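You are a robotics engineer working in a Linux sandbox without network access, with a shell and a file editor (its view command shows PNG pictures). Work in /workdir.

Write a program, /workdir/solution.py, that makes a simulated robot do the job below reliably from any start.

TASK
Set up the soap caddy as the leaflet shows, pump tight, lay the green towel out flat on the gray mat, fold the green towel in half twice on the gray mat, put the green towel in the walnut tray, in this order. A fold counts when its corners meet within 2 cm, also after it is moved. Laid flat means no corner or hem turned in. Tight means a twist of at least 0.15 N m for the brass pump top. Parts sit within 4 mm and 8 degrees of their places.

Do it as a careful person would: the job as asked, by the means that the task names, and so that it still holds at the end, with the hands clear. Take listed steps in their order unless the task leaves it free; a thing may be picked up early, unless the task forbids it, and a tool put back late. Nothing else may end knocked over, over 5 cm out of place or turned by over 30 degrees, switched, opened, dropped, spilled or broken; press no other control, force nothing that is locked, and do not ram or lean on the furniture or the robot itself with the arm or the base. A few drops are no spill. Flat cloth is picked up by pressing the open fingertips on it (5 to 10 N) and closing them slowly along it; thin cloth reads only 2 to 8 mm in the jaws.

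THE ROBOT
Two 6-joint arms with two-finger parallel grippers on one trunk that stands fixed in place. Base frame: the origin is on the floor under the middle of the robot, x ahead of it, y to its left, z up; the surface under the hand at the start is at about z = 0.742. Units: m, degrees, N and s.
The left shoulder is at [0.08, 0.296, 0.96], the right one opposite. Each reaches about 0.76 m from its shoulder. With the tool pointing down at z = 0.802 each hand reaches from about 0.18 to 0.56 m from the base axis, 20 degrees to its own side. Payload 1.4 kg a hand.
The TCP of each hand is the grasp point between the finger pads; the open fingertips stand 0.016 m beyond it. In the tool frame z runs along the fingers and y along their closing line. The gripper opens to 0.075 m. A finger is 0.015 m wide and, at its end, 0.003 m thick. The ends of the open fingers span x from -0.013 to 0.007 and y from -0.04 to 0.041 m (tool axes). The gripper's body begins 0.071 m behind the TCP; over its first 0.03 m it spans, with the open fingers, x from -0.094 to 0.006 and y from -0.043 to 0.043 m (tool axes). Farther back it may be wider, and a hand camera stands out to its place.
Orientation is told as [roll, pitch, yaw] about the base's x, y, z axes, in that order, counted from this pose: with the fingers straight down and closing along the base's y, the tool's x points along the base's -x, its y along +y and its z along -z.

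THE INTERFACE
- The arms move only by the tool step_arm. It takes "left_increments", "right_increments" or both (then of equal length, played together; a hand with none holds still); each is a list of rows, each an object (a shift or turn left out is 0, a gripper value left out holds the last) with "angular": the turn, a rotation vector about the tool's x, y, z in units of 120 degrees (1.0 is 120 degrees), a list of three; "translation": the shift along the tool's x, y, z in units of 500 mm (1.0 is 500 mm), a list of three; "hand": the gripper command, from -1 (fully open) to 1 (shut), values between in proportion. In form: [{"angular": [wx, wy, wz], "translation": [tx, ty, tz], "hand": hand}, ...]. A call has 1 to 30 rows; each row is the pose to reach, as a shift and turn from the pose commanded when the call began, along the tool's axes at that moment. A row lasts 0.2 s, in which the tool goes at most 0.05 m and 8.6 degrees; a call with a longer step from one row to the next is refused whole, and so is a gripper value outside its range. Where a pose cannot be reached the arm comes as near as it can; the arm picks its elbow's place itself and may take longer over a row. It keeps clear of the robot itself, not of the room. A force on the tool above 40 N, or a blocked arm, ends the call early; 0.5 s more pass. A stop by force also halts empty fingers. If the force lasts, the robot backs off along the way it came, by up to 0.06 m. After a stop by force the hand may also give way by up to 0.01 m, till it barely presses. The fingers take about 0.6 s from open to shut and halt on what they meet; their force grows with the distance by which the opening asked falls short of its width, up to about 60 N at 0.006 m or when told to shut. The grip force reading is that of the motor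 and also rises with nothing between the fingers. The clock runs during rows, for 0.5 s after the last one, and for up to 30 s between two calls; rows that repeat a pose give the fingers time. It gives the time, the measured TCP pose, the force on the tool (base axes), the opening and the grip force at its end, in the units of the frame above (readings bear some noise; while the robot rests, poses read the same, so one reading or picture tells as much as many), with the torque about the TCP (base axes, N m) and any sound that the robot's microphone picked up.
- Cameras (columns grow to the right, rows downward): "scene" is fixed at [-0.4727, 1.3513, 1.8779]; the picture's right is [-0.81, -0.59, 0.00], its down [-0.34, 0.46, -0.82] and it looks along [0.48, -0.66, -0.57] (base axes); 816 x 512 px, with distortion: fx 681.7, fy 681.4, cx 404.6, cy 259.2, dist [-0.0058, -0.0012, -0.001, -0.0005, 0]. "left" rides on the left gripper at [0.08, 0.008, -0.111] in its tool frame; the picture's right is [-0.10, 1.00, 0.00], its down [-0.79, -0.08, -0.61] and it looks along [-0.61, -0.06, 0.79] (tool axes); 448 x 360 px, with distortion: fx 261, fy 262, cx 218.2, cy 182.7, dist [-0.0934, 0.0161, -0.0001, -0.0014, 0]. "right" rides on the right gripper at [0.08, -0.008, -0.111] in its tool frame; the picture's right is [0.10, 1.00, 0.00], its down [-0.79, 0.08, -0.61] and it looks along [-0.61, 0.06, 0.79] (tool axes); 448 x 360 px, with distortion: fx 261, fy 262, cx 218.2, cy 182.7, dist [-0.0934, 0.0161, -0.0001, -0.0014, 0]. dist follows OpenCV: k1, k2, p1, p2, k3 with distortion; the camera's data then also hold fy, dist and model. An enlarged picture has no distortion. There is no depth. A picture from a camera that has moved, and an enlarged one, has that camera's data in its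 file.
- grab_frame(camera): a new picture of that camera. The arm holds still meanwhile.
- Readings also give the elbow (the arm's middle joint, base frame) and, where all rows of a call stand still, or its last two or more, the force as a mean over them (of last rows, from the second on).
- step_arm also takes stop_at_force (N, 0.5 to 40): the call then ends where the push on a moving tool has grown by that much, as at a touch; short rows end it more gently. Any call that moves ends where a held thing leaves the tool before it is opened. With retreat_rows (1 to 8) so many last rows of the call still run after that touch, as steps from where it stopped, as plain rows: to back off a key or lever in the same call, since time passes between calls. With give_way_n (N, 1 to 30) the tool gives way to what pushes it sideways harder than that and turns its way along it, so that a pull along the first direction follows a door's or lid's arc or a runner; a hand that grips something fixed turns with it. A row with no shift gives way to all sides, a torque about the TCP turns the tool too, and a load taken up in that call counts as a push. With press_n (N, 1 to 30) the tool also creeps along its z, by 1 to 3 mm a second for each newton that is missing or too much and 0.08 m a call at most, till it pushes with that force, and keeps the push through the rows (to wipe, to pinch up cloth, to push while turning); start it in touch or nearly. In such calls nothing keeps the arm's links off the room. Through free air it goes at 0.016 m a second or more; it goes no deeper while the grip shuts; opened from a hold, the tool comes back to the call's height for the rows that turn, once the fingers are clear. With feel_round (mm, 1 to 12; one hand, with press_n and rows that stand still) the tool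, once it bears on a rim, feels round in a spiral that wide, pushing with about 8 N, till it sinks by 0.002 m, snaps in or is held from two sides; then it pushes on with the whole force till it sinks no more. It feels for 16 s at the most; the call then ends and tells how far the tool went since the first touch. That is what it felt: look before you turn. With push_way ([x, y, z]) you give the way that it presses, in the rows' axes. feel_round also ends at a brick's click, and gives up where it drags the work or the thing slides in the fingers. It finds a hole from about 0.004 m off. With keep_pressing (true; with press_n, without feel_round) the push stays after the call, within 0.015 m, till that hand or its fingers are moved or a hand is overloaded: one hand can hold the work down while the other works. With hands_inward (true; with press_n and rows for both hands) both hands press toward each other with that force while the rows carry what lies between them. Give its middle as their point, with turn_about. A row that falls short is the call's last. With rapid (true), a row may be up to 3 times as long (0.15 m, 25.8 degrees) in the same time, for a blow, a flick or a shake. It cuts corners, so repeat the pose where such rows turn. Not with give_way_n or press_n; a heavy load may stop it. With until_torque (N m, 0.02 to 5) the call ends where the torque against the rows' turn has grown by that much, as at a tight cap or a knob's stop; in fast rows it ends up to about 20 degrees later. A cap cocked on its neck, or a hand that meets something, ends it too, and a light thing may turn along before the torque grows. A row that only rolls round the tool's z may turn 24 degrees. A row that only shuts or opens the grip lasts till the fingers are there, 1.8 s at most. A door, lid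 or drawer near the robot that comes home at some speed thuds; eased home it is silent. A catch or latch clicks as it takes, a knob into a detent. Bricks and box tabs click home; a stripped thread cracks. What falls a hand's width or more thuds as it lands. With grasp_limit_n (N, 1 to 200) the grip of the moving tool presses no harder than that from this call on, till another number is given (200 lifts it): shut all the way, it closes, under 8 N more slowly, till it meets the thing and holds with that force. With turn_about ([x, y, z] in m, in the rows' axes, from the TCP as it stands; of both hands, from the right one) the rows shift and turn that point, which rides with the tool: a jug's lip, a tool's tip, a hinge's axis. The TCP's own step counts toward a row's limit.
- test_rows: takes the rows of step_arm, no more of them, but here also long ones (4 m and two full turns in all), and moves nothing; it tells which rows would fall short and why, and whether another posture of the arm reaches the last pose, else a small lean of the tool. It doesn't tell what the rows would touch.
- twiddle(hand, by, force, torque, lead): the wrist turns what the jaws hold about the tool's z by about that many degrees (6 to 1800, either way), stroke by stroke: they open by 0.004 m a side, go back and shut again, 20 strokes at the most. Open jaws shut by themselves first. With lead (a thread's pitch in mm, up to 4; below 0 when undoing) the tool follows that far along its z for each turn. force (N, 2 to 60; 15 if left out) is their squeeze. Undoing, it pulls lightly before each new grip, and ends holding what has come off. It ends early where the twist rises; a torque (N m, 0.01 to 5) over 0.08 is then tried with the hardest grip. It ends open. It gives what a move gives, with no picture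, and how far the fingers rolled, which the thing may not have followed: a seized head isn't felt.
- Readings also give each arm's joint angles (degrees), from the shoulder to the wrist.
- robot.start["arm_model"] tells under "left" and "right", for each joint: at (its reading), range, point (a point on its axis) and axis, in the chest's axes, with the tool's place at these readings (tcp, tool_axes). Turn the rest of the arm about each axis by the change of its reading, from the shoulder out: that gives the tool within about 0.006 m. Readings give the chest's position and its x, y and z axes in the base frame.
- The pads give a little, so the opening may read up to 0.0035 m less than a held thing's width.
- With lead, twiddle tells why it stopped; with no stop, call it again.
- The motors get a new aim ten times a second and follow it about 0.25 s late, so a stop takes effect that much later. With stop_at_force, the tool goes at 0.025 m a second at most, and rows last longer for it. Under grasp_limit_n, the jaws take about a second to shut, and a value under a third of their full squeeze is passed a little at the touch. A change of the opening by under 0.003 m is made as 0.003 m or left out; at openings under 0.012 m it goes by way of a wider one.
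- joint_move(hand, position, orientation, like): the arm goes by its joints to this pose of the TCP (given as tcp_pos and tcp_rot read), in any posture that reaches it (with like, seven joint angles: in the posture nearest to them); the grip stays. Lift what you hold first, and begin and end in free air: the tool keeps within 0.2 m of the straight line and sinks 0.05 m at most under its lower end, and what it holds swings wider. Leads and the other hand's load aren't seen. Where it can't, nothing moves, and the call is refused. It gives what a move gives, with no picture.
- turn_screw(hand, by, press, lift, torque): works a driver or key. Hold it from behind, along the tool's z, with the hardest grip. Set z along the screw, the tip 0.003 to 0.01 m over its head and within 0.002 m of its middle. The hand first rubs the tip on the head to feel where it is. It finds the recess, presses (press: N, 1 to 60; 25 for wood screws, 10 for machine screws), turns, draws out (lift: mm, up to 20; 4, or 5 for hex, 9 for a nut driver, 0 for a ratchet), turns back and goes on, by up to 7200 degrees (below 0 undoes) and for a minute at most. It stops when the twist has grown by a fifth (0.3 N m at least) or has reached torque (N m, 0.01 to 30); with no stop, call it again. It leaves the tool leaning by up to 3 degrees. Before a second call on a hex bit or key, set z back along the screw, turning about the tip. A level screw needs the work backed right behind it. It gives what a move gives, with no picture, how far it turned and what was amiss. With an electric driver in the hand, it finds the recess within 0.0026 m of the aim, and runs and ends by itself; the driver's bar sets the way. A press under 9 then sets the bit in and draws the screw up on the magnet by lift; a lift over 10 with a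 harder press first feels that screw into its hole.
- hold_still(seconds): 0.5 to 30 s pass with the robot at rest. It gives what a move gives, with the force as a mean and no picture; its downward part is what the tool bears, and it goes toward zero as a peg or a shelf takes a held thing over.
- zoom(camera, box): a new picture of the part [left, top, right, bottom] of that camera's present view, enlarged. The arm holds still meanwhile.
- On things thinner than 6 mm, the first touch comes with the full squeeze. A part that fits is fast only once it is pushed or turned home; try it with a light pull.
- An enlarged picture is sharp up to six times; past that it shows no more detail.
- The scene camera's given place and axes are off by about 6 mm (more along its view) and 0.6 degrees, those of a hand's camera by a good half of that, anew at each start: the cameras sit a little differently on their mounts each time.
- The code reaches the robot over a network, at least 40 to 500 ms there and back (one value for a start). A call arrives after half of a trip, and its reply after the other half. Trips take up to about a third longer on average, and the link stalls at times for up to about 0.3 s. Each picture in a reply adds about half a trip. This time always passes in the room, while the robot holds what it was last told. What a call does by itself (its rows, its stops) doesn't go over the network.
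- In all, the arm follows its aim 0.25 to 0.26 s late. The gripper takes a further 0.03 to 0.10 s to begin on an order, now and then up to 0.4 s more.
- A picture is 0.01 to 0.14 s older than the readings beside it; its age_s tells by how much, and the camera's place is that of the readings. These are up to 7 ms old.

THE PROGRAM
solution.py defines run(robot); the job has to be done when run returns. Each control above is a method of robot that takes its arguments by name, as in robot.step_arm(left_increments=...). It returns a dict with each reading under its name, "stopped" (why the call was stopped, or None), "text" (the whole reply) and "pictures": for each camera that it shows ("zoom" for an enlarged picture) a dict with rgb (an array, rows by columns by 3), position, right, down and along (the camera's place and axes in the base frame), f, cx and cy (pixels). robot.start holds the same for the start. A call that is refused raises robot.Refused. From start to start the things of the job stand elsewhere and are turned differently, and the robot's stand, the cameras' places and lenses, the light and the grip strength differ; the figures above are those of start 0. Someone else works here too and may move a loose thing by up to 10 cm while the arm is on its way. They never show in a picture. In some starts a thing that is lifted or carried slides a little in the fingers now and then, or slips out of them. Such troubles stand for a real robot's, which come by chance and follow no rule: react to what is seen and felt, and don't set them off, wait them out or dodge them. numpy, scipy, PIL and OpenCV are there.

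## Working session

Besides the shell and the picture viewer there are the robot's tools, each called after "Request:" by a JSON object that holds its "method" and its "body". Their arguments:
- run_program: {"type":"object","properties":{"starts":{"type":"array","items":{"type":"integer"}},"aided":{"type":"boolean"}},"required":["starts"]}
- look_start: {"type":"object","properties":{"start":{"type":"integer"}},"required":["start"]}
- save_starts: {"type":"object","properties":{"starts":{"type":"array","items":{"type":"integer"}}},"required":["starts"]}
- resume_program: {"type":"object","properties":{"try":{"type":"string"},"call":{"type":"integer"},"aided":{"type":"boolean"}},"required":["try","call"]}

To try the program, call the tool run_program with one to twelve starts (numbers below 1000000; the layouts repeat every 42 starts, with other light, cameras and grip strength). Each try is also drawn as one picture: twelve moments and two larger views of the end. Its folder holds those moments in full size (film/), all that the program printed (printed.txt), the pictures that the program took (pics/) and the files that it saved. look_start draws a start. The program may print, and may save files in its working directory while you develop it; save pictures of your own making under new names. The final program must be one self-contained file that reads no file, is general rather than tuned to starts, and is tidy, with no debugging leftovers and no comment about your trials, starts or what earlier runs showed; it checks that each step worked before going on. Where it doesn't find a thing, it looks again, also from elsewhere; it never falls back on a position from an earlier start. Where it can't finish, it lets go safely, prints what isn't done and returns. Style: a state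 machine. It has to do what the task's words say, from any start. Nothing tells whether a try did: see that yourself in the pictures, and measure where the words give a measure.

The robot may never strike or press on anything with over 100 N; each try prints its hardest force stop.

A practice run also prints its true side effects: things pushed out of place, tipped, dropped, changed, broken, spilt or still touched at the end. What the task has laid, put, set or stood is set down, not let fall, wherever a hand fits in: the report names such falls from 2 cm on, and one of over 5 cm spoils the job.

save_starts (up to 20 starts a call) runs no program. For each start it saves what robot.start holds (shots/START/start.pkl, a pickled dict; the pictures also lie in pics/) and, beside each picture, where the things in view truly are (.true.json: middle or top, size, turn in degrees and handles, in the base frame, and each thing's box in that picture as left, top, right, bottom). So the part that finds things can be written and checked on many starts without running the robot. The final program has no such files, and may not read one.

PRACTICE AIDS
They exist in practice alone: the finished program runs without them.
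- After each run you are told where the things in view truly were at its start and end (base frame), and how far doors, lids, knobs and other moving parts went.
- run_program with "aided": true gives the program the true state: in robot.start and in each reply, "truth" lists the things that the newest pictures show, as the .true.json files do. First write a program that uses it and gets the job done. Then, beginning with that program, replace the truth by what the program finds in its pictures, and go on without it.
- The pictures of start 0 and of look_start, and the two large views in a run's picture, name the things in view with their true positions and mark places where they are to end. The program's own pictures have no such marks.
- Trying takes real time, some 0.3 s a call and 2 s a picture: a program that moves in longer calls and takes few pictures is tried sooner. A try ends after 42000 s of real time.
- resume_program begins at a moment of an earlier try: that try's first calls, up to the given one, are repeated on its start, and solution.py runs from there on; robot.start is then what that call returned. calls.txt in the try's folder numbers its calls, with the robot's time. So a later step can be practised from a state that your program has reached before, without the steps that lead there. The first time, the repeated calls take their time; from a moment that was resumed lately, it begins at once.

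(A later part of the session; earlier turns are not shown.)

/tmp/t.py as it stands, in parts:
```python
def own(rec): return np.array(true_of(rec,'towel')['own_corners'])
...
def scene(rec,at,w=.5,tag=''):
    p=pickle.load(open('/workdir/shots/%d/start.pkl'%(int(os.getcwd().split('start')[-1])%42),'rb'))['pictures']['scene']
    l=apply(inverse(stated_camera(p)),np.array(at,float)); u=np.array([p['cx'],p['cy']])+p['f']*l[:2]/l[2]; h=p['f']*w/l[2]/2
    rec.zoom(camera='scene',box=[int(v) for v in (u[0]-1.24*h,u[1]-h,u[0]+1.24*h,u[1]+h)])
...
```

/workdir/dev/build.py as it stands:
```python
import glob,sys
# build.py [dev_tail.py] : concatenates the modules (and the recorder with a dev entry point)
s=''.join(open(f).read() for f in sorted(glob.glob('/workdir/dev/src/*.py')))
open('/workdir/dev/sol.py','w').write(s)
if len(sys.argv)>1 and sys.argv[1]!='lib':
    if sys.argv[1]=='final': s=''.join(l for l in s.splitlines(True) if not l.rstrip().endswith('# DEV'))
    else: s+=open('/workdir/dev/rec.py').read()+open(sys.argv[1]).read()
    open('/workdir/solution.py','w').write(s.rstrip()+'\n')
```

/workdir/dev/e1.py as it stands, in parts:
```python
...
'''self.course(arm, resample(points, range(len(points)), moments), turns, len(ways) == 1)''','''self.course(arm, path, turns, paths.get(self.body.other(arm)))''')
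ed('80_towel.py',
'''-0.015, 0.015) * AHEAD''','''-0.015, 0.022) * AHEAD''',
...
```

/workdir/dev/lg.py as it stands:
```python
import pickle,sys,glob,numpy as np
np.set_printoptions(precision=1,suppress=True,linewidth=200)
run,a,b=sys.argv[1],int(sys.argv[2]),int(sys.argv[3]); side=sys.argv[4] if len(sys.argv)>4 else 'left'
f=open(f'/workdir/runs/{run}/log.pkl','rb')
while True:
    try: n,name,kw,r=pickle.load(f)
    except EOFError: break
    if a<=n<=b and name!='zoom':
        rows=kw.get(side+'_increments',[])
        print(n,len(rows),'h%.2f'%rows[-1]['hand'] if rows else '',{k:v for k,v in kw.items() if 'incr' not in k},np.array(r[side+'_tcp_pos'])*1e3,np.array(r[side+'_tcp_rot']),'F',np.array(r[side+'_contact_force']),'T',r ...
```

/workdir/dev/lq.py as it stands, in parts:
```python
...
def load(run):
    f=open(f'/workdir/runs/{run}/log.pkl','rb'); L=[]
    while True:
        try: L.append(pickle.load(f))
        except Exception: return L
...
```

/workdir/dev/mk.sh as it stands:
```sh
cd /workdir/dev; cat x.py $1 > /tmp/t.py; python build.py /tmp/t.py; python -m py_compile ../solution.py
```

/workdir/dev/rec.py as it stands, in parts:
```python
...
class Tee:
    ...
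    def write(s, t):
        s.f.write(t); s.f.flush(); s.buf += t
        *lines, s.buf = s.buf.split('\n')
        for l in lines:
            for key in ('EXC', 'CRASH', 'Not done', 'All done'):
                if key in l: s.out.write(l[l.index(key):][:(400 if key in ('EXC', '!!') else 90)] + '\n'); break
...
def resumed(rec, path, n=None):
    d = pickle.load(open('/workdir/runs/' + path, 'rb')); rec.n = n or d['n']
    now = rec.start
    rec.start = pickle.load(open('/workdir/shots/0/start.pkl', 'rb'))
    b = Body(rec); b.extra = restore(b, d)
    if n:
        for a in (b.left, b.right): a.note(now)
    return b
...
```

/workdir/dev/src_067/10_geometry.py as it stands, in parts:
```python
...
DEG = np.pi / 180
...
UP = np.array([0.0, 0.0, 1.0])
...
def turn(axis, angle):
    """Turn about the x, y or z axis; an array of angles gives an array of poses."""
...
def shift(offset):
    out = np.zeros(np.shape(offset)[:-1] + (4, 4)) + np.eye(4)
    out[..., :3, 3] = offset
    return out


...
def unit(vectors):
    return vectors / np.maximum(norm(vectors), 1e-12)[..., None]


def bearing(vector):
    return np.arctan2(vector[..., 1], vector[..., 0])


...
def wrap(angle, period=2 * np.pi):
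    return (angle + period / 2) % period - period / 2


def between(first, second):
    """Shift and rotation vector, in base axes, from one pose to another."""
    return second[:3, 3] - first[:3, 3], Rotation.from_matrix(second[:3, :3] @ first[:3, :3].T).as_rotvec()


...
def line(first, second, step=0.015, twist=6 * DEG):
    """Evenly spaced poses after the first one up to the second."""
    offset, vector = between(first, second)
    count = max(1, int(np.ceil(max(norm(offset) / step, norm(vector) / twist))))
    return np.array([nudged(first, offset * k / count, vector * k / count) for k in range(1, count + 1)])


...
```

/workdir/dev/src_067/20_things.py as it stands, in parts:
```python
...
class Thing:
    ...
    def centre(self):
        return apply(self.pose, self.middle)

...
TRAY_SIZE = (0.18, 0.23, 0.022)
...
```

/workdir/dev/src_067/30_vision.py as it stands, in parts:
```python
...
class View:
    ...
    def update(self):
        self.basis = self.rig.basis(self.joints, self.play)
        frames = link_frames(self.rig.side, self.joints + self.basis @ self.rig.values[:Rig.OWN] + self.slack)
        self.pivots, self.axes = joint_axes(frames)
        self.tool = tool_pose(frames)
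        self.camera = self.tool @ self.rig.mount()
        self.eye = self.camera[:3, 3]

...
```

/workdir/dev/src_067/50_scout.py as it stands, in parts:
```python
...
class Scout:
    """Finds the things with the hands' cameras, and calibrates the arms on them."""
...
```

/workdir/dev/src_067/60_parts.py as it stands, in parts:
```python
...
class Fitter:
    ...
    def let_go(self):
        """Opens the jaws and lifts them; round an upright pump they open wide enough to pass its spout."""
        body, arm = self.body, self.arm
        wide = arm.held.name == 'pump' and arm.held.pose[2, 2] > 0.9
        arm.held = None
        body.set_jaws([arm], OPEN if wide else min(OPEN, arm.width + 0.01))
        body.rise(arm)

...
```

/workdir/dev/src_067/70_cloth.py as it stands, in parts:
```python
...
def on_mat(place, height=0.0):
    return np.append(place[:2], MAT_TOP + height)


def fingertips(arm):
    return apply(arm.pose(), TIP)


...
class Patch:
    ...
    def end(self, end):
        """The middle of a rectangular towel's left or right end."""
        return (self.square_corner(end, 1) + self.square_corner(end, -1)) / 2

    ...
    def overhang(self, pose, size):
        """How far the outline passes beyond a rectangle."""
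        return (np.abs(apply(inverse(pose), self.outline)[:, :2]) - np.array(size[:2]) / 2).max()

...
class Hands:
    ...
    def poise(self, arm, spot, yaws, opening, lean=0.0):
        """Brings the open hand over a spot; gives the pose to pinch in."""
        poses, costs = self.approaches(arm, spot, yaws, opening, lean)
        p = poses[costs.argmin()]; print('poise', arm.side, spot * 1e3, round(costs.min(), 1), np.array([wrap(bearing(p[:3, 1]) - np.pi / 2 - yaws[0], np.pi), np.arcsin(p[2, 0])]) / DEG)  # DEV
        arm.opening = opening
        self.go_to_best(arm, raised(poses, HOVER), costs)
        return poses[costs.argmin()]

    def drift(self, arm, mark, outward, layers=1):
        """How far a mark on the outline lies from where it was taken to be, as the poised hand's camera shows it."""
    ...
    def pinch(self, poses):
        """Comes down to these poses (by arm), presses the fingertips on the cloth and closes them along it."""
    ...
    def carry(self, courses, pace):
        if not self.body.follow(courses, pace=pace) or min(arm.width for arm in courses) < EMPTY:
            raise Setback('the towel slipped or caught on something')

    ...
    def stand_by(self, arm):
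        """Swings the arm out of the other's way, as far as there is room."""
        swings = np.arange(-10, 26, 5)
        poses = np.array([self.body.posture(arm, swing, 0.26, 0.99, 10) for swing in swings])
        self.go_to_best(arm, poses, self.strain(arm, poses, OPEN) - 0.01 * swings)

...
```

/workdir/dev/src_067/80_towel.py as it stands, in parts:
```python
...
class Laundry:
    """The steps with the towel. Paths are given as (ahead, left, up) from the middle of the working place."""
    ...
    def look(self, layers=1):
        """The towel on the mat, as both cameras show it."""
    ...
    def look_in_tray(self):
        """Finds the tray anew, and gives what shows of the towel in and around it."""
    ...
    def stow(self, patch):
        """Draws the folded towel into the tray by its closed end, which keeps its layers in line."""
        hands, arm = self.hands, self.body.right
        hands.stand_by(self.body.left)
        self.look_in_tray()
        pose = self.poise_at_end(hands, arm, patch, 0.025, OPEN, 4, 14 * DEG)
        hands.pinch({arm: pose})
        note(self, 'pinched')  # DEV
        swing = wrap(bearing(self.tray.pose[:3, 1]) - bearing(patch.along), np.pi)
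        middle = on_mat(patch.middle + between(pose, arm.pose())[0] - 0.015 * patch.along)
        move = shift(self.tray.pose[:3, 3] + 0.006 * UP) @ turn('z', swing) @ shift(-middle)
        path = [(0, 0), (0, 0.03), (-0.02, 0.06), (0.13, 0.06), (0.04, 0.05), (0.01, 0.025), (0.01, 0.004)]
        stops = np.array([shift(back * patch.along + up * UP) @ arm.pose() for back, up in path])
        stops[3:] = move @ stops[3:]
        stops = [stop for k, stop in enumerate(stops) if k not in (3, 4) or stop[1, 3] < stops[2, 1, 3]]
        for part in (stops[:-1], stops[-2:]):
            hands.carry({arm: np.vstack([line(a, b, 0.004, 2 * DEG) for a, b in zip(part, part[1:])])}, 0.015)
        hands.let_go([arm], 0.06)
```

```bash
cd /workdir/dev && cat t_twice.py; python lg.py 064_start275 678 697 right | cut -c1-150; grep -A12 "== put the" ../runs/064_start275/out.txt
```

```text
def main(rec):
    j=Job(rec); j.scout.survey_left(); l=j.laundry; f=l.fold_across; n=[]; S=int(os.getcwd().split('start')[-1])//42
    def g(p):
        l.folder=j.body.left if l.mat.pose[1,3]>.13 and (len(n)+S)%2 else j.body.right
        n.append(f(p)); print('verdict',n[-1]); return n[-1] and len(n)>2
    l.fold_across=g; j.TOWEL_TRIES=24; j.run('find the tray')
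679 0  {} [ 292.9 -409.9  995.4] [ -0.7 -10.4 -26.1] F [ 4.5 -1.4  1.5] T [-0.01, 0.06, -0.07] 0.04 
681 8 h0.60 {} [ 288.9 -136.3 1001.6] [ 0.5 -7.  -1.4] F [-1.6 -1.4 -3.5] T [0.09, -0.02, 0.08] 0.0149 
683 0  {} [ 288.5 -135.6 1001.8] [ 0.6 -7.  -1.2] F [-2.7 -2.3 -2.1] T [0.06, -0.01, 0.06] 0.0149 
684 5 h0.60 {} [ 338.2 -303.6  939.5] [-20.5  -6.4 -16.4] F [2.5 1.3 1.8] T [0.08, 0.04, -0.08] 0.0149 
686 9 h0.60 {} [ 359.9 -441.5  925.2] [18.4 -4.4 28.9] F [-4.8  3.7 -1.5] T [-0.09, -0.01, 0.0] 0.0149 
688 11 h-1.00 {} [429.2 -55.5 830.2] [14.9 -0.3 -1.1] F [-6.1 -2.7  0.5] T [-0.02, 0.05, 0.07] 0.075 
690 6 h-1.00 {} [430.2 -63.7 782.9] [14.3 -0.7 -1.6] F [-1.6 -1.3  1.6] T [0.0, 0.06, -0.03] 0.075 
691 2 h-1.00 {} [431.8 -64.1 767.5] [14.2 -0.7 -1.6] F [-0.9 -0.2  2.7] T [-0.12, 0.05, 0.02] 0.075 
692 13 h1.00 {'press_n': 5, 'grasp_limit_n': 200} [433.5 -54.9 766.4] [16.8 -0.2 -1.5] F [ 3.4 -0.2  7.7] T [0.04, 0.08, -0.03] 0.0118 
693 30 h1.00 {} [ 346.4 -413.2  800.8] [12.8 -1.  -7.8] F [-3.   2.2  1. ] T [0.08, 0.01, 0.14] 0.0112 
694 1 h1.00 {} [ 344.3 -424.8  791.3] [12.8 -1.  -7.8] F [-3.9  3.2  0.8] T [0.1, 0.0, 0.14] 0.0112 
695 3 h1.00 {} [ 340.9 -426.3  775.7] [14.9  0.2 -9.6] F [ 0.8 -0.1  4. ] T [-0.01, -0.04, 0.21] 0.0112 
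696 4 h-0.60 {'grasp_limit_n': 200} [ 338.5 -424.2  773.2] [ 15.1   0.9 -10.3] F [-0.1  0.2  1.6] T [-0.04, 0.05, 0.06] 0.0601 
697 5 h-0.60 {} [ 341.5 -423.3  826.4] [ 15.2   0.9 -10.6] F [-1.   0.3 -2.5] T [-0.09, -0.09, 0.04] 0.0601 
== put the towel in the tray call 682 t=1140 cpu=81
confirm tray 0.76 [-1.5  1.3 -0.   3. ]
poise right [434.3 -57.6 742. ] 0.1 [ 0. -0.]
 drift right [  8. -10.   0.]
 pinched right 0.0118 [ 2.   9.6 -1.1]
-- 692 pinched [[81,62,3],[78,66,26],[81,72,14],[81,66,9]] 0.21
== check the tray call 697 t=1175 cpu=82
confirm tray 0.76 [ 1.2 -1.4 -0.   1.4]
!! 701 tray a0.91 [172. 134.] mis 10 over -15 at [ 4. 10.] out [ 9. -3.  1. -7.] far [ 0. -0.  0. -0.] spread 16
!! 703 peek [4. 1.]/17
== withdraw call 703 t=1184 cpu=84
All done
```

```bash
cd /workdir/dev && cat > t_carry.py <<'E'
import glob,re,json
def main(rec):
    S=int(re.findall(r'start(\d+)',os.getcwd())[-1]); V=json.load(open('/workdir/dev/var.json'))
    d=sorted(glob.glob(f'/workdir/runs/06[46]_start{S}'))[0]
    a=int(re.findall(r'== put the towel in the tray call (\d+)',open(d+'/out.txt').read())[0])
    b=resumed(rec,d.split('/')[-1]+f'/cp_{a}.pkl'); l=Laundry(b,Scout(b)); hands,arm=l.hands,b.right
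    patch=l.look(4); order=np.argsort(own(rec)[:,2]); out=[]
    def tr(tag):
        c=own(rec)[order]; u=arm.pose()[:3,1]*[1,1,0] if tag!='0' else patch.along; u=unit(u)
        out.append('%s:%s'%(tag,','.join('%d'%round(v) for v in (c[1:]-c[0])@u*1e3))+('' if tag=='0' else '/%d/z%d'%((c[0]-fingertips(arm))@u*1e3,c[0,2]*1e3-742)))
    tr('0')
    hands.stand_by(b.left)
    mark=patch.end(-1)
    pose=hands.poise(arm,on_mat(mark+V['bite']*patch.along+V['far']*patch.across),[bearing(patch.across)],V['op'],-V['lean']*DEG)
    pose=shift(hands.drift(arm,mark,-patch.along,4)@patch.along*patch.along)@pose
    hands.pinch({arm:pose}); tr('w%.1f'%(arm.width*1e3))
    swing=wrap(bearing(l.tray.pose[:3,1])-bearing(patch.along),np.pi)
    middle=on_mat(patch.middle+between(pose,arm.pose())[0]-V.get('pull',0.015)*patch.along)
    move=shift(l.tray.pose[:3,3]+0.006*UP)@turn('z',swing)@shift(-middle)
    h=V['h']; path=[(0,0),(0,0.03),(V.get('first',-0.02),h),(0.13,h),(0.04,0.05),(0.01,0.025),(0.01,0.004)]
    stops=np.array([shift(back*patch.along+up*UP)@arm.pose() for back,up in path]); stops[3:]=move@stops[3:]
    stops=[stop for k,stop in enumerate(stops) if k not in (3,4) or stop[1,3]<stops[2,1,3]]
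    for part in (stops[:-1],stops[-2:]):
        P=np.vstack([line(a,b_,0.004,2*DEG) for a,b_ in zip(part,part[1:])])
        for Q in np.array_split(P,max(1,len(P)//9) if V['split'] else 1):
            hands.carry({arm:Q},V['pace']); tr('y%d'%(fingertips(arm)[1]*100))
            if V['split']: scene(rec,fingertips(arm)+[0,.06,0],.25)
    hands.let_go([arm],V.get('rel',0.06)); tr('end')
    t=l.look_in_tray(); c=own(rec)[:,:2]
    print('EXC',' '.join(out)); print('EXC spread %.0f'%(cdist(c,c).max()*1e3),(t.size*1e3).round(),'over %.0f'%(t.overhang(l.tray.pose,TRAY_SIZE)*1e3),((t.middle-l.tray.centre())[:2]*1e3).round(),'turn %.0f'%(wrap(bearing(t.along)-bearing(l.tray.pose[:3,1]),np.pi)/DEG))
E
echo '{"bite":0.025,"far":0,"op":0.075,"lean":14,"h":0.06,"pace":0.015,"split":1}' > var.json; sh mk.sh t_carry.py
```

```text
(no output)
```

Request:
{"method": "resume_program", "body": {"try": "064_start275", "call": 682, "aided": true}}

```text
start 275: the program ran to its end; ended at 1191 s after 42 calls; force stops 0; side effects: none; picture: runs/068_start275/film.png
truly, at the start (base frame, m): square soap bottle middle [0.37, 0.43, 0.785], turned -94.0 degrees; votive candle middle [0.291, 0.359, 0.765], turned -90.0 degrees; soap dish middle [0.349, 0.523, 0.749], turned 69.0 degrees; guest soap middle [0.272, 0.303, 0.751], turned 0.0 degrees; brass pump top middle [0.483, 0.42, 0.785], turned -140.0 degrees; green towel middle [0.607, -0.347, 0.76], its own corners [[0.611, -0.243, 0.743], [0.551, -0.343, 0.743], [0.516, -0.474, 0.75], [0.694, -0.274, 0.743]], 38% lying open; gray mat top [0.405, 0.005, 0.742], turned -90.0 degrees; walnut tray top [0.352, -0.376, 0.746], turned -98.0 degrees; pump stand middle [0.458, 0.438, 0.76], turned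 -99.0 degrees; marble soap caddy middle [0.4, 0.31, 0.751], turned -90.0 degrees; walnut tray middle [0.352, -0.376, 0.751], turned -98.0 degrees
truly, at the end (base frame, m): square soap bottle middle [0.433, 0.344, 0.793], turned -91.0 degrees; votive candle middle [0.432, 0.273, 0.779], turned -146.0 degrees; soap dish middle [0.368, 0.31, 0.765], turned -90.0 degrees; guest soap middle [0.366, 0.31, 0.776], turned -91.0 degrees; brass pump top middle [0.441, 0.347, 0.831], turned 23.0 degrees; green towel middle [0.353, -0.371, 0.759], its own corners [[0.424, -0.295, 0.749], [0.422, -0.299, 0.772], [0.423, -0.289, 0.76], [0.423, -0.295, 0.755]], 25% lying open; gray mat top [0.405, 0.005, 0.742], turned -90.0 degrees; walnut tray top [0.352, -0.376, 0.746], turned -98.0 degrees; walnut tray middle [0.352, -0.376, 0.751], turned -98.0 degrees; marble soap caddy middle [0.4, 0.31, 0.751], turned -90.0 degrees; pump stand middle [0.456, 0.438, 0.76], turned -100.0 degrees; soap caddy leaflet middle [0.675, 0.305, 0.873], turned -78.0 degrees
EXC 0:4,9,3 w11.8:4,10,4/119/z3 y-6:4,10,3/117/z3 y-8:4,10,5/99/z3 y-11:4,10,4/96/z3 y-15:4,10,5/95/z3 y-18:4,10,5/95/z3 y-21:4,11,5/95/z3 y-25:4,11,5/93/z3 y-28:3,9,4/94/z3 y-32:4,9,1/109/z1 y-35:-3,0,-14/102/z23 y-39:1,6,-3/110/z7 y-41:1,6,-4/120/z7 y-41:0,6,-4/123/z7 end:0,6,-4/131/z7
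EXC spread 10 [176. 132.] over -19 [-1.  7.] turn 2
```

```bash
cd /workdir/dev; cat > sv.py <<'E'
import cv2,glob,sys,numpy as np,json
r=sys.argv[1]; fs=sorted(glob.glob(f'/workdir/runs/{r}*/pics/*_zoom.png'),key=lambda f:int(f.split('/')[-1].split('_')[0]))
fs=[f for f in fs if json.load(open(f[:-3]+'json'))['position'][2]>1.6]
ims=[cv2.resize(cv2.imread(f),(320,256)) for f in fs][-16:]
while len(ims)%4: ims.append(ims[0]*0)
cv2.imwrite('a.png',np.clip(np.vstack([np.hstack(ims[k:k+4]) for k in range(0,len(ims),4)])*1.4,0,255).astype(np.uint8))
E
python sv.py 068
```

```text
(no output)
```

View /workdir/dev/a.png

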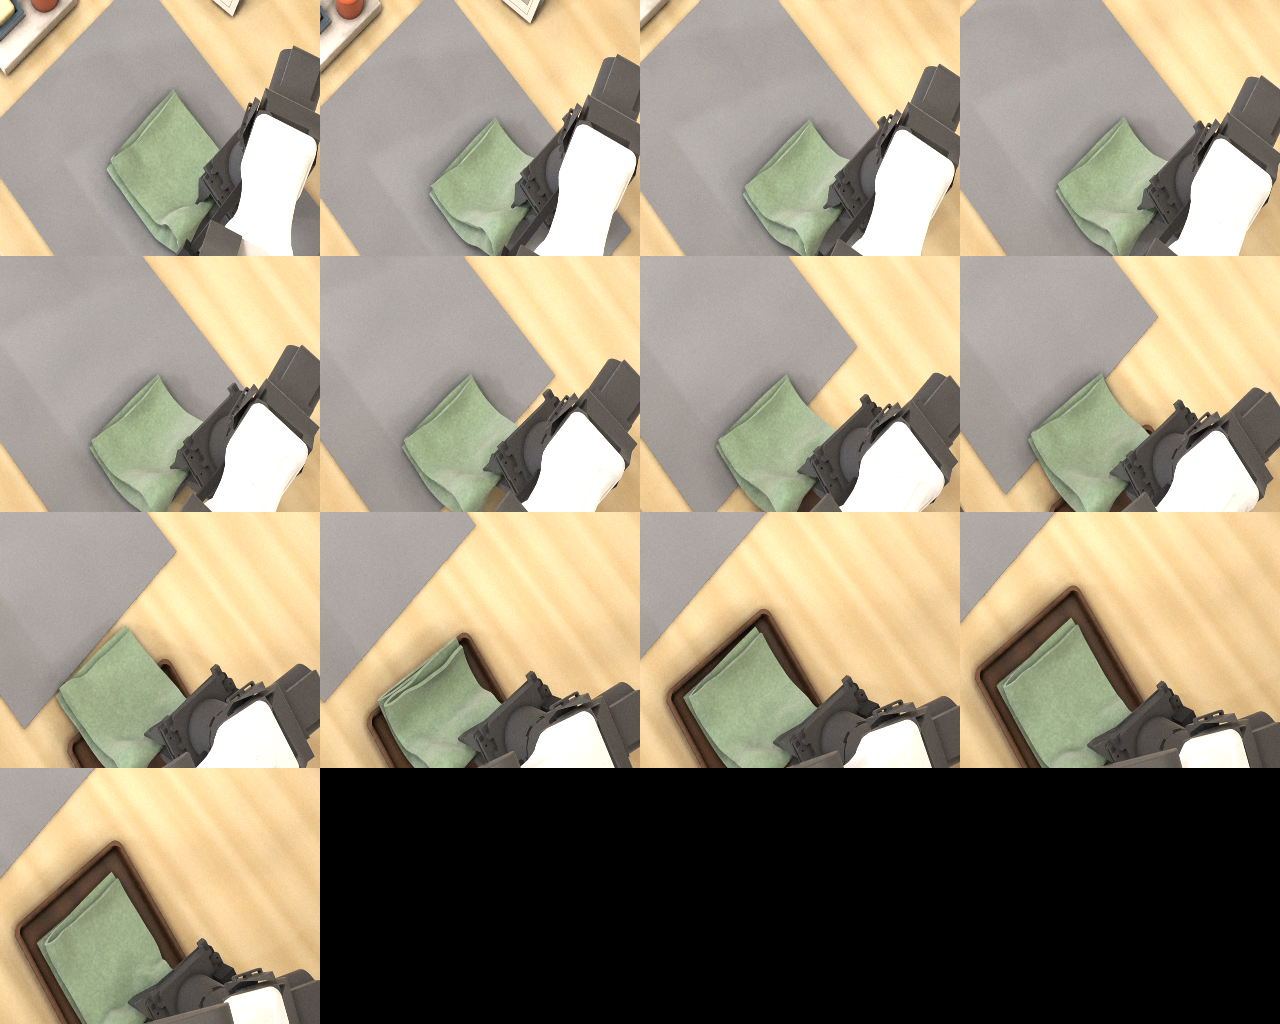

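```bash
cd /workdir/dev && python - <<'E'
s=open('t_carry.py').read()
s=s.replace("V=json.load(open('/workdir/dev/var.json'))","Q=json.load(open('/workdir/dev/var.json')); json.dump(Q[1:],open('/workdir/dev/var.json','w'))\n    V=dict(bite=.025,far=0,op=.075,lean=14,h=.06,pace=.015,split=0); V.update(Q[0]); print('EXC',Q[0])")
s=s.replace("path=[(0,0),(0,0.03),(V.get('first',-0.02),h),(0.13,h),(0.04,0.05),(0.01,0.025),(0.01,0.004)]","path=[(0,0),(0,0.03),(V.get('first',-0.02),h)]+V.get('path',[(0.13,h),(0.04,0.05),(0.01,0.025),(0.01,0.004)])")
s=s.replace("if k not in (3,4) or stop","if k<3 or k>=len(stops)-2 or stop")
open('t_carry.py','w').write(s)
import json
json.dump([{}, {'pace':.005}, {'path':[(.15,.06),(.09,.09),(.055,.09),(.03,.06),(.01,.025),(.01,.004)]}, {'split':1,'path':[(.2,.06),(.15,.125),(.085,.125),(.055,.09),(.03,.06),(.01,.025),(.01,.004)]}],open('var.json','w'))
E
sh mk.sh t_carry.py
```

```text
(no output)
```

Request:
{"method": "resume_program", "body": {"try": "064_start275", "call": 682, "aided": true}}

```text
start 275: the program ran to its end; ended at 1180 s after 19 calls; force stops 0; side effects: none; picture: runs/069_start275/film.png
truly, at the start (base frame, m): square soap bottle middle [0.37, 0.43, 0.785], turned -94.0 degrees; votive candle middle [0.291, 0.359, 0.765], turned -90.0 degrees; soap dish middle [0.349, 0.523, 0.749], turned 69.0 degrees; guest soap middle [0.272, 0.303, 0.751], turned 0.0 degrees; brass pump top middle [0.483, 0.42, 0.785], turned -140.0 degrees; green towel middle [0.607, -0.347, 0.76], its own corners [[0.611, -0.243, 0.743], [0.551, -0.343, 0.743], [0.516, -0.474, 0.75], [0.694, -0.274, 0.743]], 38% lying open; gray mat top [0.405, 0.005, 0.742], turned -90.0 degrees; walnut tray top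 [0.352, -0.376, 0.746], turned -98.0 degrees; pump stand middle [0.458, 0.438, 0.76], turned -99.0 degrees; marble soap caddy middle [0.4, 0.31, 0.751], turned -90.0 degrees; walnut tray middle [0.352, -0.376, 0.751], turned -98.0 degrees
truly, at the end (base frame, m): square soap bottle middle [0.433, 0.344, 0.793], turned -91.0 degrees; votive candle middle [0.432, 0.273, 0.779], turned -146.0 degrees; soap dish middle [0.368, 0.31, 0.765], turned -90.0 degrees; guest soap middle [0.366, 0.31, 0.776], turned -91.0 degrees; brass pump top middle [0.441, 0.347, 0.831], turned 23.0 degrees; green towel middle [0.357, -0.367, 0.759], its own corners [[0.431, -0.291, 0.749], [0.431, -0.303, 0.771], [0.433, -0.296, 0.761], [0.431, -0.298, 0.755]], 25% lying open; gray mat top [0.405, 0.005, 0.742], turned -90.0 degrees; walnut tray top [0.352, -0.376, 0.746], turned -98.0 degrees; walnut tray middle [0.352, -0.376, 0.751], turned -98.0 degrees; marble soap caddy middle [0.4, 0.31, 0.751], turned -90.0 degrees; pump stand middle [0.456, 0.438, 0.76], turned -100.0 degrees; soap caddy leaflet middle [0.675, 0.305, 0.873], turned -78.0 degrees
EXC {}
EXC 0:4,9,3 w11.5:4,10,2/124/z3 y-42:-7,-5,-12/132/z7 y-42:-7,-5,-13/134/z7 end:-7,-5,-12/140/z7
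EXC spread 12 [170. 133.] over -19 [ 3. 11.] turn -1
```

Request:
{"method": "resume_program", "body": {"try": "064_start275", "call": 682, "aided": true}}

```text
start 275: the program ran to its end; ended at 1190 s after 21 calls; force stops 0; side effects: none; picture: runs/070_start275/film.png
truly, at the start (base frame, m): square soap bottle middle [0.37, 0.43, 0.785], turned -94.0 degrees; votive candle middle [0.291, 0.359, 0.765], turned -90.0 degrees; soap dish middle [0.349, 0.523, 0.749], turned 69.0 degrees; guest soap middle [0.272, 0.303, 0.751], turned 0.0 degrees; brass pump top middle [0.483, 0.42, 0.785], turned -140.0 degrees; green towel middle [0.607, -0.347, 0.76], its own corners [[0.611, -0.243, 0.743], [0.551, -0.343, 0.743], [0.516, -0.474, 0.75], [0.694, -0.274, 0.743]], 38% lying open; gray mat top [0.405, 0.005, 0.742], turned -90.0 degrees; walnut tray top [0.352, -0.376, 0.746], turned -98.0 degrees; pump stand middle [0.458, 0.438, 0.76], turned -99.0 degrees; marble soap caddy middle [0.4, 0.31, 0.751], turned -90.0 degrees; walnut tray middle [0.352, -0.376, 0.751], turned -98.0 degrees
truly, at the end (base frame, m): square soap bottle middle [0.433, 0.344, 0.793], turned -91.0 degrees; votive candle middle [0.432, 0.273, 0.779], turned -146.0 degrees; soap dish middle [0.368, 0.31, 0.765], turned -90.0 degrees; guest soap middle [0.366, 0.31, 0.776], turned -91.0 degrees; brass pump top middle [0.441, 0.347, 0.831], turned 23.0 degrees; green towel middle [0.354, -0.374, 0.759], its own corners [[0.423, -0.294, 0.749], [0.422, -0.299, 0.773], [0.423, -0.294, 0.76], [0.422, -0.298, 0.755]], 25% lying open; gray mat top [0.405, 0.005, 0.742], turned -90.0 degrees; walnut tray top [0.352, -0.376, 0.746], turned -98.0 degrees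; walnut tray middle [0.352, -0.376, 0.751], turned -98.0 degrees; marble soap caddy middle [0.4, 0.31, 0.751], turned -90.0 degrees; pump stand middle [0.456, 0.438, 0.76], turned -100.0 degrees; soap caddy leaflet middle [0.675, 0.305, 0.873], turned -78.0 degrees
EXC {'pace': 0.005}
EXC 0:4,9,3 w11.2:4,10,4/121/z3 y-42:-5,-1,-5/127/z7 y-42:-5,-1,-5/128/z7 end:-4,0,-5/134/z7
EXC spread 5 [169. 139.] over -13 [-0.  4.] turn 3
```

Request:
{"method": "resume_program", "body": {"try": "064_start275", "call": 682, "aided": true}}

```text
start 275: the program ran to its end; ended at 1176 s after 19 calls; force stops 0; side effects: none; picture: runs/071_start275/film.png
truly, at the start (base frame, m): square soap bottle middle [0.37, 0.43, 0.785], turned -94.0 degrees; votive candle middle [0.291, 0.359, 0.765], turned -90.0 degrees; soap dish middle [0.349, 0.523, 0.749], turned 69.0 degrees; guest soap middle [0.272, 0.303, 0.751], turned 0.0 degrees; brass pump top middle [0.483, 0.42, 0.785], turned -140.0 degrees; green towel middle [0.607, -0.347, 0.76], its own corners [[0.611, -0.243, 0.743], [0.551, -0.343, 0.743], [0.516, -0.474, 0.75], [0.694, -0.274, 0.743]], 38% lying open; gray mat top [0.405, 0.005, 0.742], turned -90.0 degrees; walnut tray top [0.352, -0.376, 0.746], turned -98.0 degrees; pump stand middle [0.458, 0.438, 0.76], turned -99.0 degrees; marble soap caddy middle [0.4, 0.31, 0.751], turned -90.0 degrees; walnut tray middle [0.352, -0.376, 0.751], turned -98.0 degrees
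truly, at the end (base frame, m): square soap bottle middle [0.433, 0.344, 0.793], turned -91.0 degrees; votive candle middle [0.432, 0.273, 0.779], turned -146.0 degrees; soap dish middle [0.368, 0.31, 0.765], turned -90.0 degrees; guest soap middle [0.366, 0.31, 0.776], turned -91.0 degrees; brass pump top middle [0.441, 0.347, 0.831], turned 23.0 degrees; green towel middle [0.36, -0.374, 0.759], its own corners [[0.435, -0.305, 0.749], [0.436, -0.308, 0.771], [0.436, -0.299, 0.76], [0.435, -0.302, 0.755]], 25% lying open; gray mat top [0.405, 0.005, 0.742], turned -90.0 degrees; walnut tray top [0.352, -0.376, 0.746], turned -98.0 degrees; walnut tray middle [0.352, -0.376, 0.751], turned -98.0 degrees; marble soap caddy middle [0.4, 0.31, 0.751], turned -90.0 degrees; pump stand middle [0.456, 0.438, 0.76], turned -100.0 degrees; soap caddy leaflet middle [0.675, 0.305, 0.873], turned -78.0 degrees
EXC {'path': [[0.15, 0.06], [0.09, 0.09], [0.055, 0.09], [0.03, 0.06], [0.01, 0.025], [0.01, 0.004]]}
EXC 0:4,9,3 w11.5:4,10,4/122/z3 y-41:2,5,-4/116/z7 y-41:3,6,-3/120/z7 end:3,6,-3/126/z7
EXC spread 9 [175. 139.] over -13 [6. 4.] turn -1
```

Request:
{"method": "resume_program", "body": {"try": "064_start275", "call": 682, "aided": true}}

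```text
start 275: the program ran to its end; ended at 1195 s after 46 calls; force stops 0; side effects: none; picture: runs/072_start275/film.png
truly, at the start (base frame, m): square soap bottle middle [0.37, 0.43, 0.785], turned -94.0 degrees; votive candle middle [0.291, 0.359, 0.765], turned -90.0 degrees; soap dish middle [0.349, 0.523, 0.749], turned 69.0 degrees; guest soap middle [0.272, 0.303, 0.751], turned 0.0 degrees; brass pump top middle [0.483, 0.42, 0.785], turned -140.0 degrees; green towel middle [0.607, -0.347, 0.76], its own corners [[0.611, -0.243, 0.743], [0.551, -0.343, 0.743], [0.516, -0.474, 0.75], [0.694, -0.274, 0.743]], 38% lying open; gray mat top [0.405, 0.005, 0.742], turned -90.0 degrees; walnut tray top [0.352, -0.376, 0.746], turned -98.0 degrees; pump stand middle [0.458, 0.438, 0.76], turned -99.0 degrees; marble soap caddy middle [0.4, 0.31, 0.751], turned -90.0 degrees; walnut tray middle [0.352, -0.376, 0.751], turned -98.0 degrees
truly, at the end (base frame, m): square soap bottle middle [0.433, 0.344, 0.793], turned -91.0 degrees; votive candle middle [0.432, 0.273, 0.779], turned -146.0 degrees; soap dish middle [0.368, 0.31, 0.765], turned -90.0 degrees; guest soap middle [0.366, 0.31, 0.776], turned -91.0 degrees; brass pump top middle [0.441, 0.347, 0.831], turned 23.0 degrees; green towel middle [0.351, -0.371, 0.76], its own corners [[0.42, -0.29, 0.749], [0.425, -0.317, 0.771], [0.423, -0.3, 0.761], [0.421, -0.299, 0.755]], 25% lying open; gray mat top [0.405, 0.005, 0.742], turned -90.0 degrees; walnut tray top [0.352, -0.376, 0.746], turned -98.0 degrees; walnut tray middle [0.352, -0.376, 0.751], turned -98.0 degrees; marble soap caddy middle [0.4, 0.31, 0.751], turned -90.0 degrees; pump stand middle [0.456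, 0.438, 0.76], turned -100.0 degrees; soap caddy leaflet middle [0.675, 0.305, 0.873], turned -78.0 degrees
EXC {'split': 1, 'path': [[0.2, 0.06], [0.15, 0.125], [0.085, 0.125], [0.055, 0.09], [0.03, 0.06], [0.01, 0.025], [0.01, 0.004]]}
EXC 0:4,9,3 w11.5:4,10,2/121/z3 y-5:4,9,2/121/z3 y-7:4,10,3/104/z3 y-11:4,10,4/100/z3 y-15:4,9,3/100/z3 y-18:4,9,3/99/z3 y-22:4,10,3/99/z3 y-24:4,10,6/72/z3 y-26:5,10,6/42/z1 y-29:0,2,1/49/z1 y-33:-7,-4,-9/44/z7 y-35:-9,-9,-21/60/z7 y-37:-9,-9,-24/81/z7 y-40:-9,-10,-27/103/z7 y-41:-9,-10,-28/119/z7 y-41:-10,-10,-28/123/z7 end:-9,-9,-26/136/z7
EXC spread 27 [169. 144.] over -13 [-4.  8.] turn 4
```

```bash
cd /workdir/dev && python - <<'E'
import json
P=lambda h:[(.15,.06),(.09,h),(.05,h),(.025,.05),(.01,.025),(.01,.004)]
json.dump([{'path':P(.08),'pace':.008}, {'far':.018}, {'bite':.013,'op':.055}, {'path':P(.08),'far':.012}],open('var.json','w'))
E
```

```text
(no output)
```

Request:
{"method": "resume_program", "body": {"try": "064_start275", "call": 682, "aided": true}}

```text
start 275: the program ran to its end; ended at 1182 s after 20 calls; force stops 0; side effects: none; picture: runs/073_start275/film.png
truly, at the start (base frame, m): square soap bottle middle [0.37, 0.43, 0.785], turned -94.0 degrees; votive candle middle [0.291, 0.359, 0.765], turned -90.0 degrees; soap dish middle [0.349, 0.523, 0.749], turned 69.0 degrees; guest soap middle [0.272, 0.303, 0.751], turned 0.0 degrees; brass pump top middle [0.483, 0.42, 0.785], turned -140.0 degrees; green towel middle [0.607, -0.347, 0.76], its own corners [[0.611, -0.243, 0.743], [0.551, -0.343, 0.743], [0.516, -0.474, 0.75], [0.694, -0.274, 0.743]], 38% lying open; gray mat top [0.405, 0.005, 0.742], turned -90.0 degrees; walnut tray top [0.352, -0.376, 0.746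], turned -98.0 degrees; pump stand middle [0.458, 0.438, 0.76], turned -99.0 degrees; marble soap caddy middle [0.4, 0.31, 0.751], turned -90.0 degrees; walnut tray middle [0.352, -0.376, 0.751], turned -98.0 degrees
truly, at the end (base frame, m): square soap bottle middle [0.433, 0.344, 0.793], turned -91.0 degrees; votive candle middle [0.432, 0.273, 0.779], turned -146.0 degrees; soap dish middle [0.368, 0.31, 0.765], turned -90.0 degrees; guest soap middle [0.366, 0.31, 0.776], turned -91.0 degrees; brass pump top middle [0.441, 0.347, 0.831], turned 23.0 degrees; green towel middle [0.356, -0.374, 0.759], its own corners [[0.426, -0.299, 0.749], [0.425, -0.301, 0.772], [0.426, -0.293, 0.76], [0.425, -0.297, 0.755]], 25% lying open; gray mat top [0.405, 0.005, 0.742], turned -90.0 degrees; walnut tray top [0.352, -0.376, 0.746], turned -98.0 degrees; walnut tray middle [0.352, -0.376, 0.751], turned -98.0 degrees; marble soap caddy middle [0.4, 0.31, 0.751], turned -90.0 degrees; pump stand middle [0.456, 0.438, 0.76], turned -100.0 degrees; soap caddy leaflet middle [0.675, 0.305, 0.873], turned -78.0 degrees
EXC {'path': [[0.15, 0.06], [0.09, 0.08], [0.05, 0.08], [0.025, 0.05], [0.01, 0.025], [0.01, 0.004]], 'pace': 0.008}
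EXC 0:4,9,3 w11.5:4,10,2/123/z3 y-41:3,6,-2/120/z7 y-42:3,6,-1/126/z7 end:2,6,-2/132/z7
EXC spread 8 [173. 140.] over -11 [2. 4.] turn 3
```

Request:
{"method": "resume_program", "body": {"try": "064_start275", "call": 682, "aided": true}}

```text
start 275: the program ran to its end; ended at 1176 s after 19 calls; force stops 0; side effects: none; picture: runs/074_start275/film.png
truly, at the start (base frame, m): square soap bottle middle [0.37, 0.43, 0.785], turned -94.0 degrees; votive candle middle [0.291, 0.359, 0.765], turned -90.0 degrees; soap dish middle [0.349, 0.523, 0.749], turned 69.0 degrees; guest soap middle [0.272, 0.303, 0.751], turned 0.0 degrees; brass pump top middle [0.483, 0.42, 0.785], turned -140.0 degrees; green towel middle [0.607, -0.347, 0.76], its own corners [[0.611, -0.243, 0.743], [0.551, -0.343, 0.743], [0.516, -0.474, 0.75], [0.694, -0.274, 0.743]], 38% lying open; gray mat top [0.405, 0.005, 0.742], turned -90.0 degrees; walnut tray top [0.352, -0.376, 0.746], turned -98.0 degrees; pump stand middle [0.458, 0.438, 0.76], turned -99.0 degrees; marble soap caddy middle [0.4, 0.31, 0.751], turned -90.0 degrees; walnut tray middle [0.352, -0.376, 0.751], turned -98.0 degrees
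truly, at the end (base frame, m): square soap bottle middle [0.433, 0.344, 0.793], turned -91.0 degrees; votive candle middle [0.432, 0.273, 0.779], turned -146.0 degrees; soap dish middle [0.368, 0.31, 0.765], turned -90.0 degrees; guest soap middle [0.366, 0.31, 0.776], turned -91.0 degrees; brass pump top middle [0.441, 0.347, 0.831], turned 23.0 degrees; green towel middle [0.358, -0.373, 0.759], its own corners [[0.432, -0.296, 0.749], [0.43, -0.306, 0.772], [0.432, -0.296, 0.76], [0.431, -0.301, 0.755]], 25% lying open; gray mat top [0.405, 0.005, 0.742], turned -90.0 degrees; walnut tray top [0.352, -0.376, 0.746], turned -98.0 degrees; walnut tray middle [0.352, -0.376, 0.751], turned -98.0 degrees; marble soap caddy middle [0.4, 0.31, 0.751], turned -90.0 degrees; pump stand middle [0.456, 0.438, 0.76], turned -100.0 degrees; soap caddy leaflet middle [0.675, 0.305, 0.873], turned -78.0 degrees
EXC {'far': 0.018}
EXC 0:4,9,3 w11.8:5,11,2/113/z3 y-42:-5,0,-10/123/z7 y-42:-6,-1,-12/125/z7 end:-5,0,-10/134/z7
EXC spread 10 [169. 138.] over -15 [5. 5.] turn 1
```

Request:
{"method": "resume_program", "body": {"try": "064_start275", "call": 682, "aided": true}}

```text
start 275: the program ran to its end; ended at 1176 s after 19 calls; force stops 0; side effects: none; picture: runs/075_start275/film.png
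truly, at the start (base frame, m): square soap bottle middle [0.37, 0.43, 0.785], turned -94.0 degrees; votive candle middle [0.291, 0.359, 0.765], turned -90.0 degrees; soap dish middle [0.349, 0.523, 0.749], turned 69.0 degrees; guest soap middle [0.272, 0.303, 0.751], turned 0.0 degrees; brass pump top middle [0.483, 0.42, 0.785], turned -140.0 degrees; green towel middle [0.607, -0.347, 0.76], its own corners [[0.611, -0.243, 0.743], [0.551, -0.343, 0.743], [0.516, -0.474, 0.75], [0.694, -0.274, 0.743]], 38% lying open; gray mat top [0.405, 0.005, 0.742], turned -90.0 degrees; walnut tray top [0.352, -0.376, 0.746], turned -98.0 degrees; pump stand middle [0.458, 0.438, 0.76], turned -99.0 degrees; marble soap caddy middle [0.4, 0.31, 0.751], turned -90.0 degrees; walnut tray middle [0.352, -0.376, 0.751], turned -98.0 degrees
truly, at the end (base frame, m): square soap bottle middle [0.433, 0.344, 0.793], turned -91.0 degrees; votive candle middle [0.432, 0.273, 0.779], turned -146.0 degrees; soap dish middle [0.368, 0.31, 0.765], turned -90.0 degrees; guest soap middle [0.366, 0.31, 0.776], turned -91.0 degrees; brass pump top middle [0.441, 0.347, 0.831], turned 23.0 degrees; green towel middle [0.359, -0.362, 0.758], its own corners [[0.433, -0.287, 0.749], [0.435, -0.297, 0.772], [0.437, -0.289, 0.76], [0.433, -0.286, 0.755]], 26% lying open; gray mat top [0.405, 0.005, 0.742], turned -90.0 degrees; walnut tray top [0.352, -0.376, 0.746], turned -98.0 degrees; walnut tray middle [0.352, -0.376, 0.751], turned -98.0 degrees; marble soap caddy middle [0.4, 0.31, 0.751], turned -90.0 degrees; pump stand middle [0.456, 0.438, 0.76], turned -100.0 degrees; soap caddy leaflet middle [0.675, 0.305, 0.873], turned -78.0 degrees
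EXC {'bite': 0.013, 'op': 0.055}
EXC 0:4,9,3 w9.0:4,10,1/139/z3 y-43:1,-1,-10/144/z7 y-42:0,-2,-9/144/z7 end:1,-1,-10/153/z7
EXC spread 11 [180. 137.] over -8 [ 6. 16.] turn -1
```

Request:
{"method": "resume_program", "body": {"try": "064_start275", "call": 682, "aided": true}}

```text
start 275: the program ran to its end; ended at 1185 s after 19 calls; force stops 0; side effects: none; picture: runs/076_start275/film.png
truly, at the start (base frame, m): square soap bottle middle [0.37, 0.43, 0.785], turned -94.0 degrees; votive candle middle [0.291, 0.359, 0.765], turned -90.0 degrees; soap dish middle [0.349, 0.523, 0.749], turned 69.0 degrees; guest soap middle [0.272, 0.303, 0.751], turned 0.0 degrees; brass pump top middle [0.483, 0.42, 0.785], turned -140.0 degrees; green towel middle [0.607, -0.347, 0.76], its own corners [[0.611, -0.243, 0.743], [0.551, -0.343, 0.743], [0.516, -0.474, 0.75], [0.694, -0.274, 0.743]], 38% lying open; gray mat top [0.405, 0.005, 0.742], turned -90.0 degrees; walnut tray top [0.352, -0.376, 0.746], turned -98.0 degrees; pump stand middle [0.458, 0.438, 0.76], turned -99.0 degrees; marble soap caddy middle [0.4, 0.31, 0.751], turned -90.0 degrees; walnut tray middle [0.352, -0.376, 0.751], turned -98.0 degrees
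truly, at the end (base frame, m): square soap bottle middle [0.433, 0.344, 0.793], turned -91.0 degrees; votive candle middle [0.432, 0.273, 0.779], turned -146.0 degrees; soap dish middle [0.368, 0.31, 0.765], turned -90.0 degrees; guest soap middle [0.366, 0.31, 0.776], turned -91.0 degrees; brass pump top middle [0.441, 0.347, 0.831], turned 23.0 degrees; green towel middle [0.361, -0.371, 0.759], its own corners [[0.437, -0.3, 0.749], [0.435, -0.304, 0.772], [0.439, -0.298, 0.76], [0.436, -0.302, 0.755]], 26% lying open; gray mat top [0.405, 0.005, 0.742], turned -90.0 degrees; walnut tray top [0.352, -0.376, 0.746], turned -98.0 degrees; walnut tray middle [0.352, -0.376, 0.751], turned -98.0 degrees; marble soap caddy middle [0.4, 0.31, 0.751], turned -90.0 degrees; pump stand middle [0.456, 0.438, 0.76], turned -100.0 degrees; soap caddy leaflet middle [0.675, 0.305, 0.873], turned -78.0 degrees
EXC {'path': [[0.15, 0.06], [0.09, 0.08], [0.05, 0.08], [0.025, 0.05], [0.01, 0.025], [0.01, 0.004]], 'far': 0.012}
EXC 0:4,9,3 w11.8:4,10,2/118/z3 y-42:-2,1,-4/121/z7 y-42:-1,2,-3/124/z7 end:-2,2,-4/133/z7
EXC spread 7 [169. 140.] over -14 [8. 7.] turn -2
```

```bash
cd /workdir/dev && python - <<'E'
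def sub(f,a,b):
    s=open('src/'+f).read(); assert s.count(a)==1,(f,a); open('src/'+f,'w').write(s.replace(a,b))
sub('80_towel.py','''        path = [(0, 0), (0, 0.03), (-0.02, 0.06), (0.13, 0.06), (0.04, 0.05), (0.01, 0.025), (0.01, 0.004)]
        stops = np.array([shift(back * patch.along + up * UP) @ arm.pose() for back, up in path])
        stops[3:] = move @ stops[3:]
        stops = [stop for k, stop in enumerate(stops) if k not in (3, 4) or stop[1, 3] < stops[2, 1, 3]]
        for part in (stops[:-1], stops[-2:]):
            hands.carry({arm: np.vstack([line(a, b, 0.004, 2 * DEG) for a, b in zip(part, part[1:])])}, 0.015)
''','''
        def stops(*path):
            return [shift(back * patch.along + up * UP) @ arm.pose() for back, up in path]

        leaving, landing = stops((0, 0), (0, 0.03), (-0.02, 0.06)), move @ stops((0.01, 0.025), (0.01, 0.004))
        crossing = move @ stops((0.15, 0.06), (0.09, 0.08), (0.05, 0.08), (0.025, 0.05))
        for part in ([*leaving, *crossing[crossing[:, 1, 3] < leaving[-1][1, 3]], landing[0]], landing):
            hands.carry({arm: np.vstack([line(a, b, 0.004, 2 * DEG) for a, b in zip(part, part[1:])])}, 0.008)
''')
sub('80_towel.py','''        """Draws the folded towel into the tray by its closed end, which keeps its layers in line."""
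''','''        """Draws the folded towel into the tray by its closed end, which keeps its layers in line.

        They would slide if it hung free or scraped hard over the rim, so it is only half lifted, a little more there.
        """
''')
E
cat > zm.py <<'E'
import cv2,glob,sys,numpy as np
r,a,b=sys.argv[1],int(sys.argv[2]),int(sys.argv[3]); st=int(sys.argv[4]) if len(sys.argv)>4 else 1
num=lambda f:int(f.split('/')[-1].split('_')[0])
fs=[f for f in sorted(glob.glob(f'/workdir/runs/{r}/pics/*_zoom.png'),key=num) if a<=num(f)<=b][::st][:30]
ims=[]
for f in fs:
    im=cv2.resize(cv2.imread(f),(224,180)); im=np.clip(im*1.3,0,255).astype(np.uint8); cv2.putText(im,str(num(f)),(2,12),0,.45,(0,255,255),1); ims.append(im)
while len(ims)%6: ims.append(ims[0]*0)
cv2.imwrite('a.png',np.vstack([np.hstack(ims[k:k+6]) for k in range(0,len(ims),6)]))
E
python zm.py 067_start316 74 360 2
```

```text
(no output)
```

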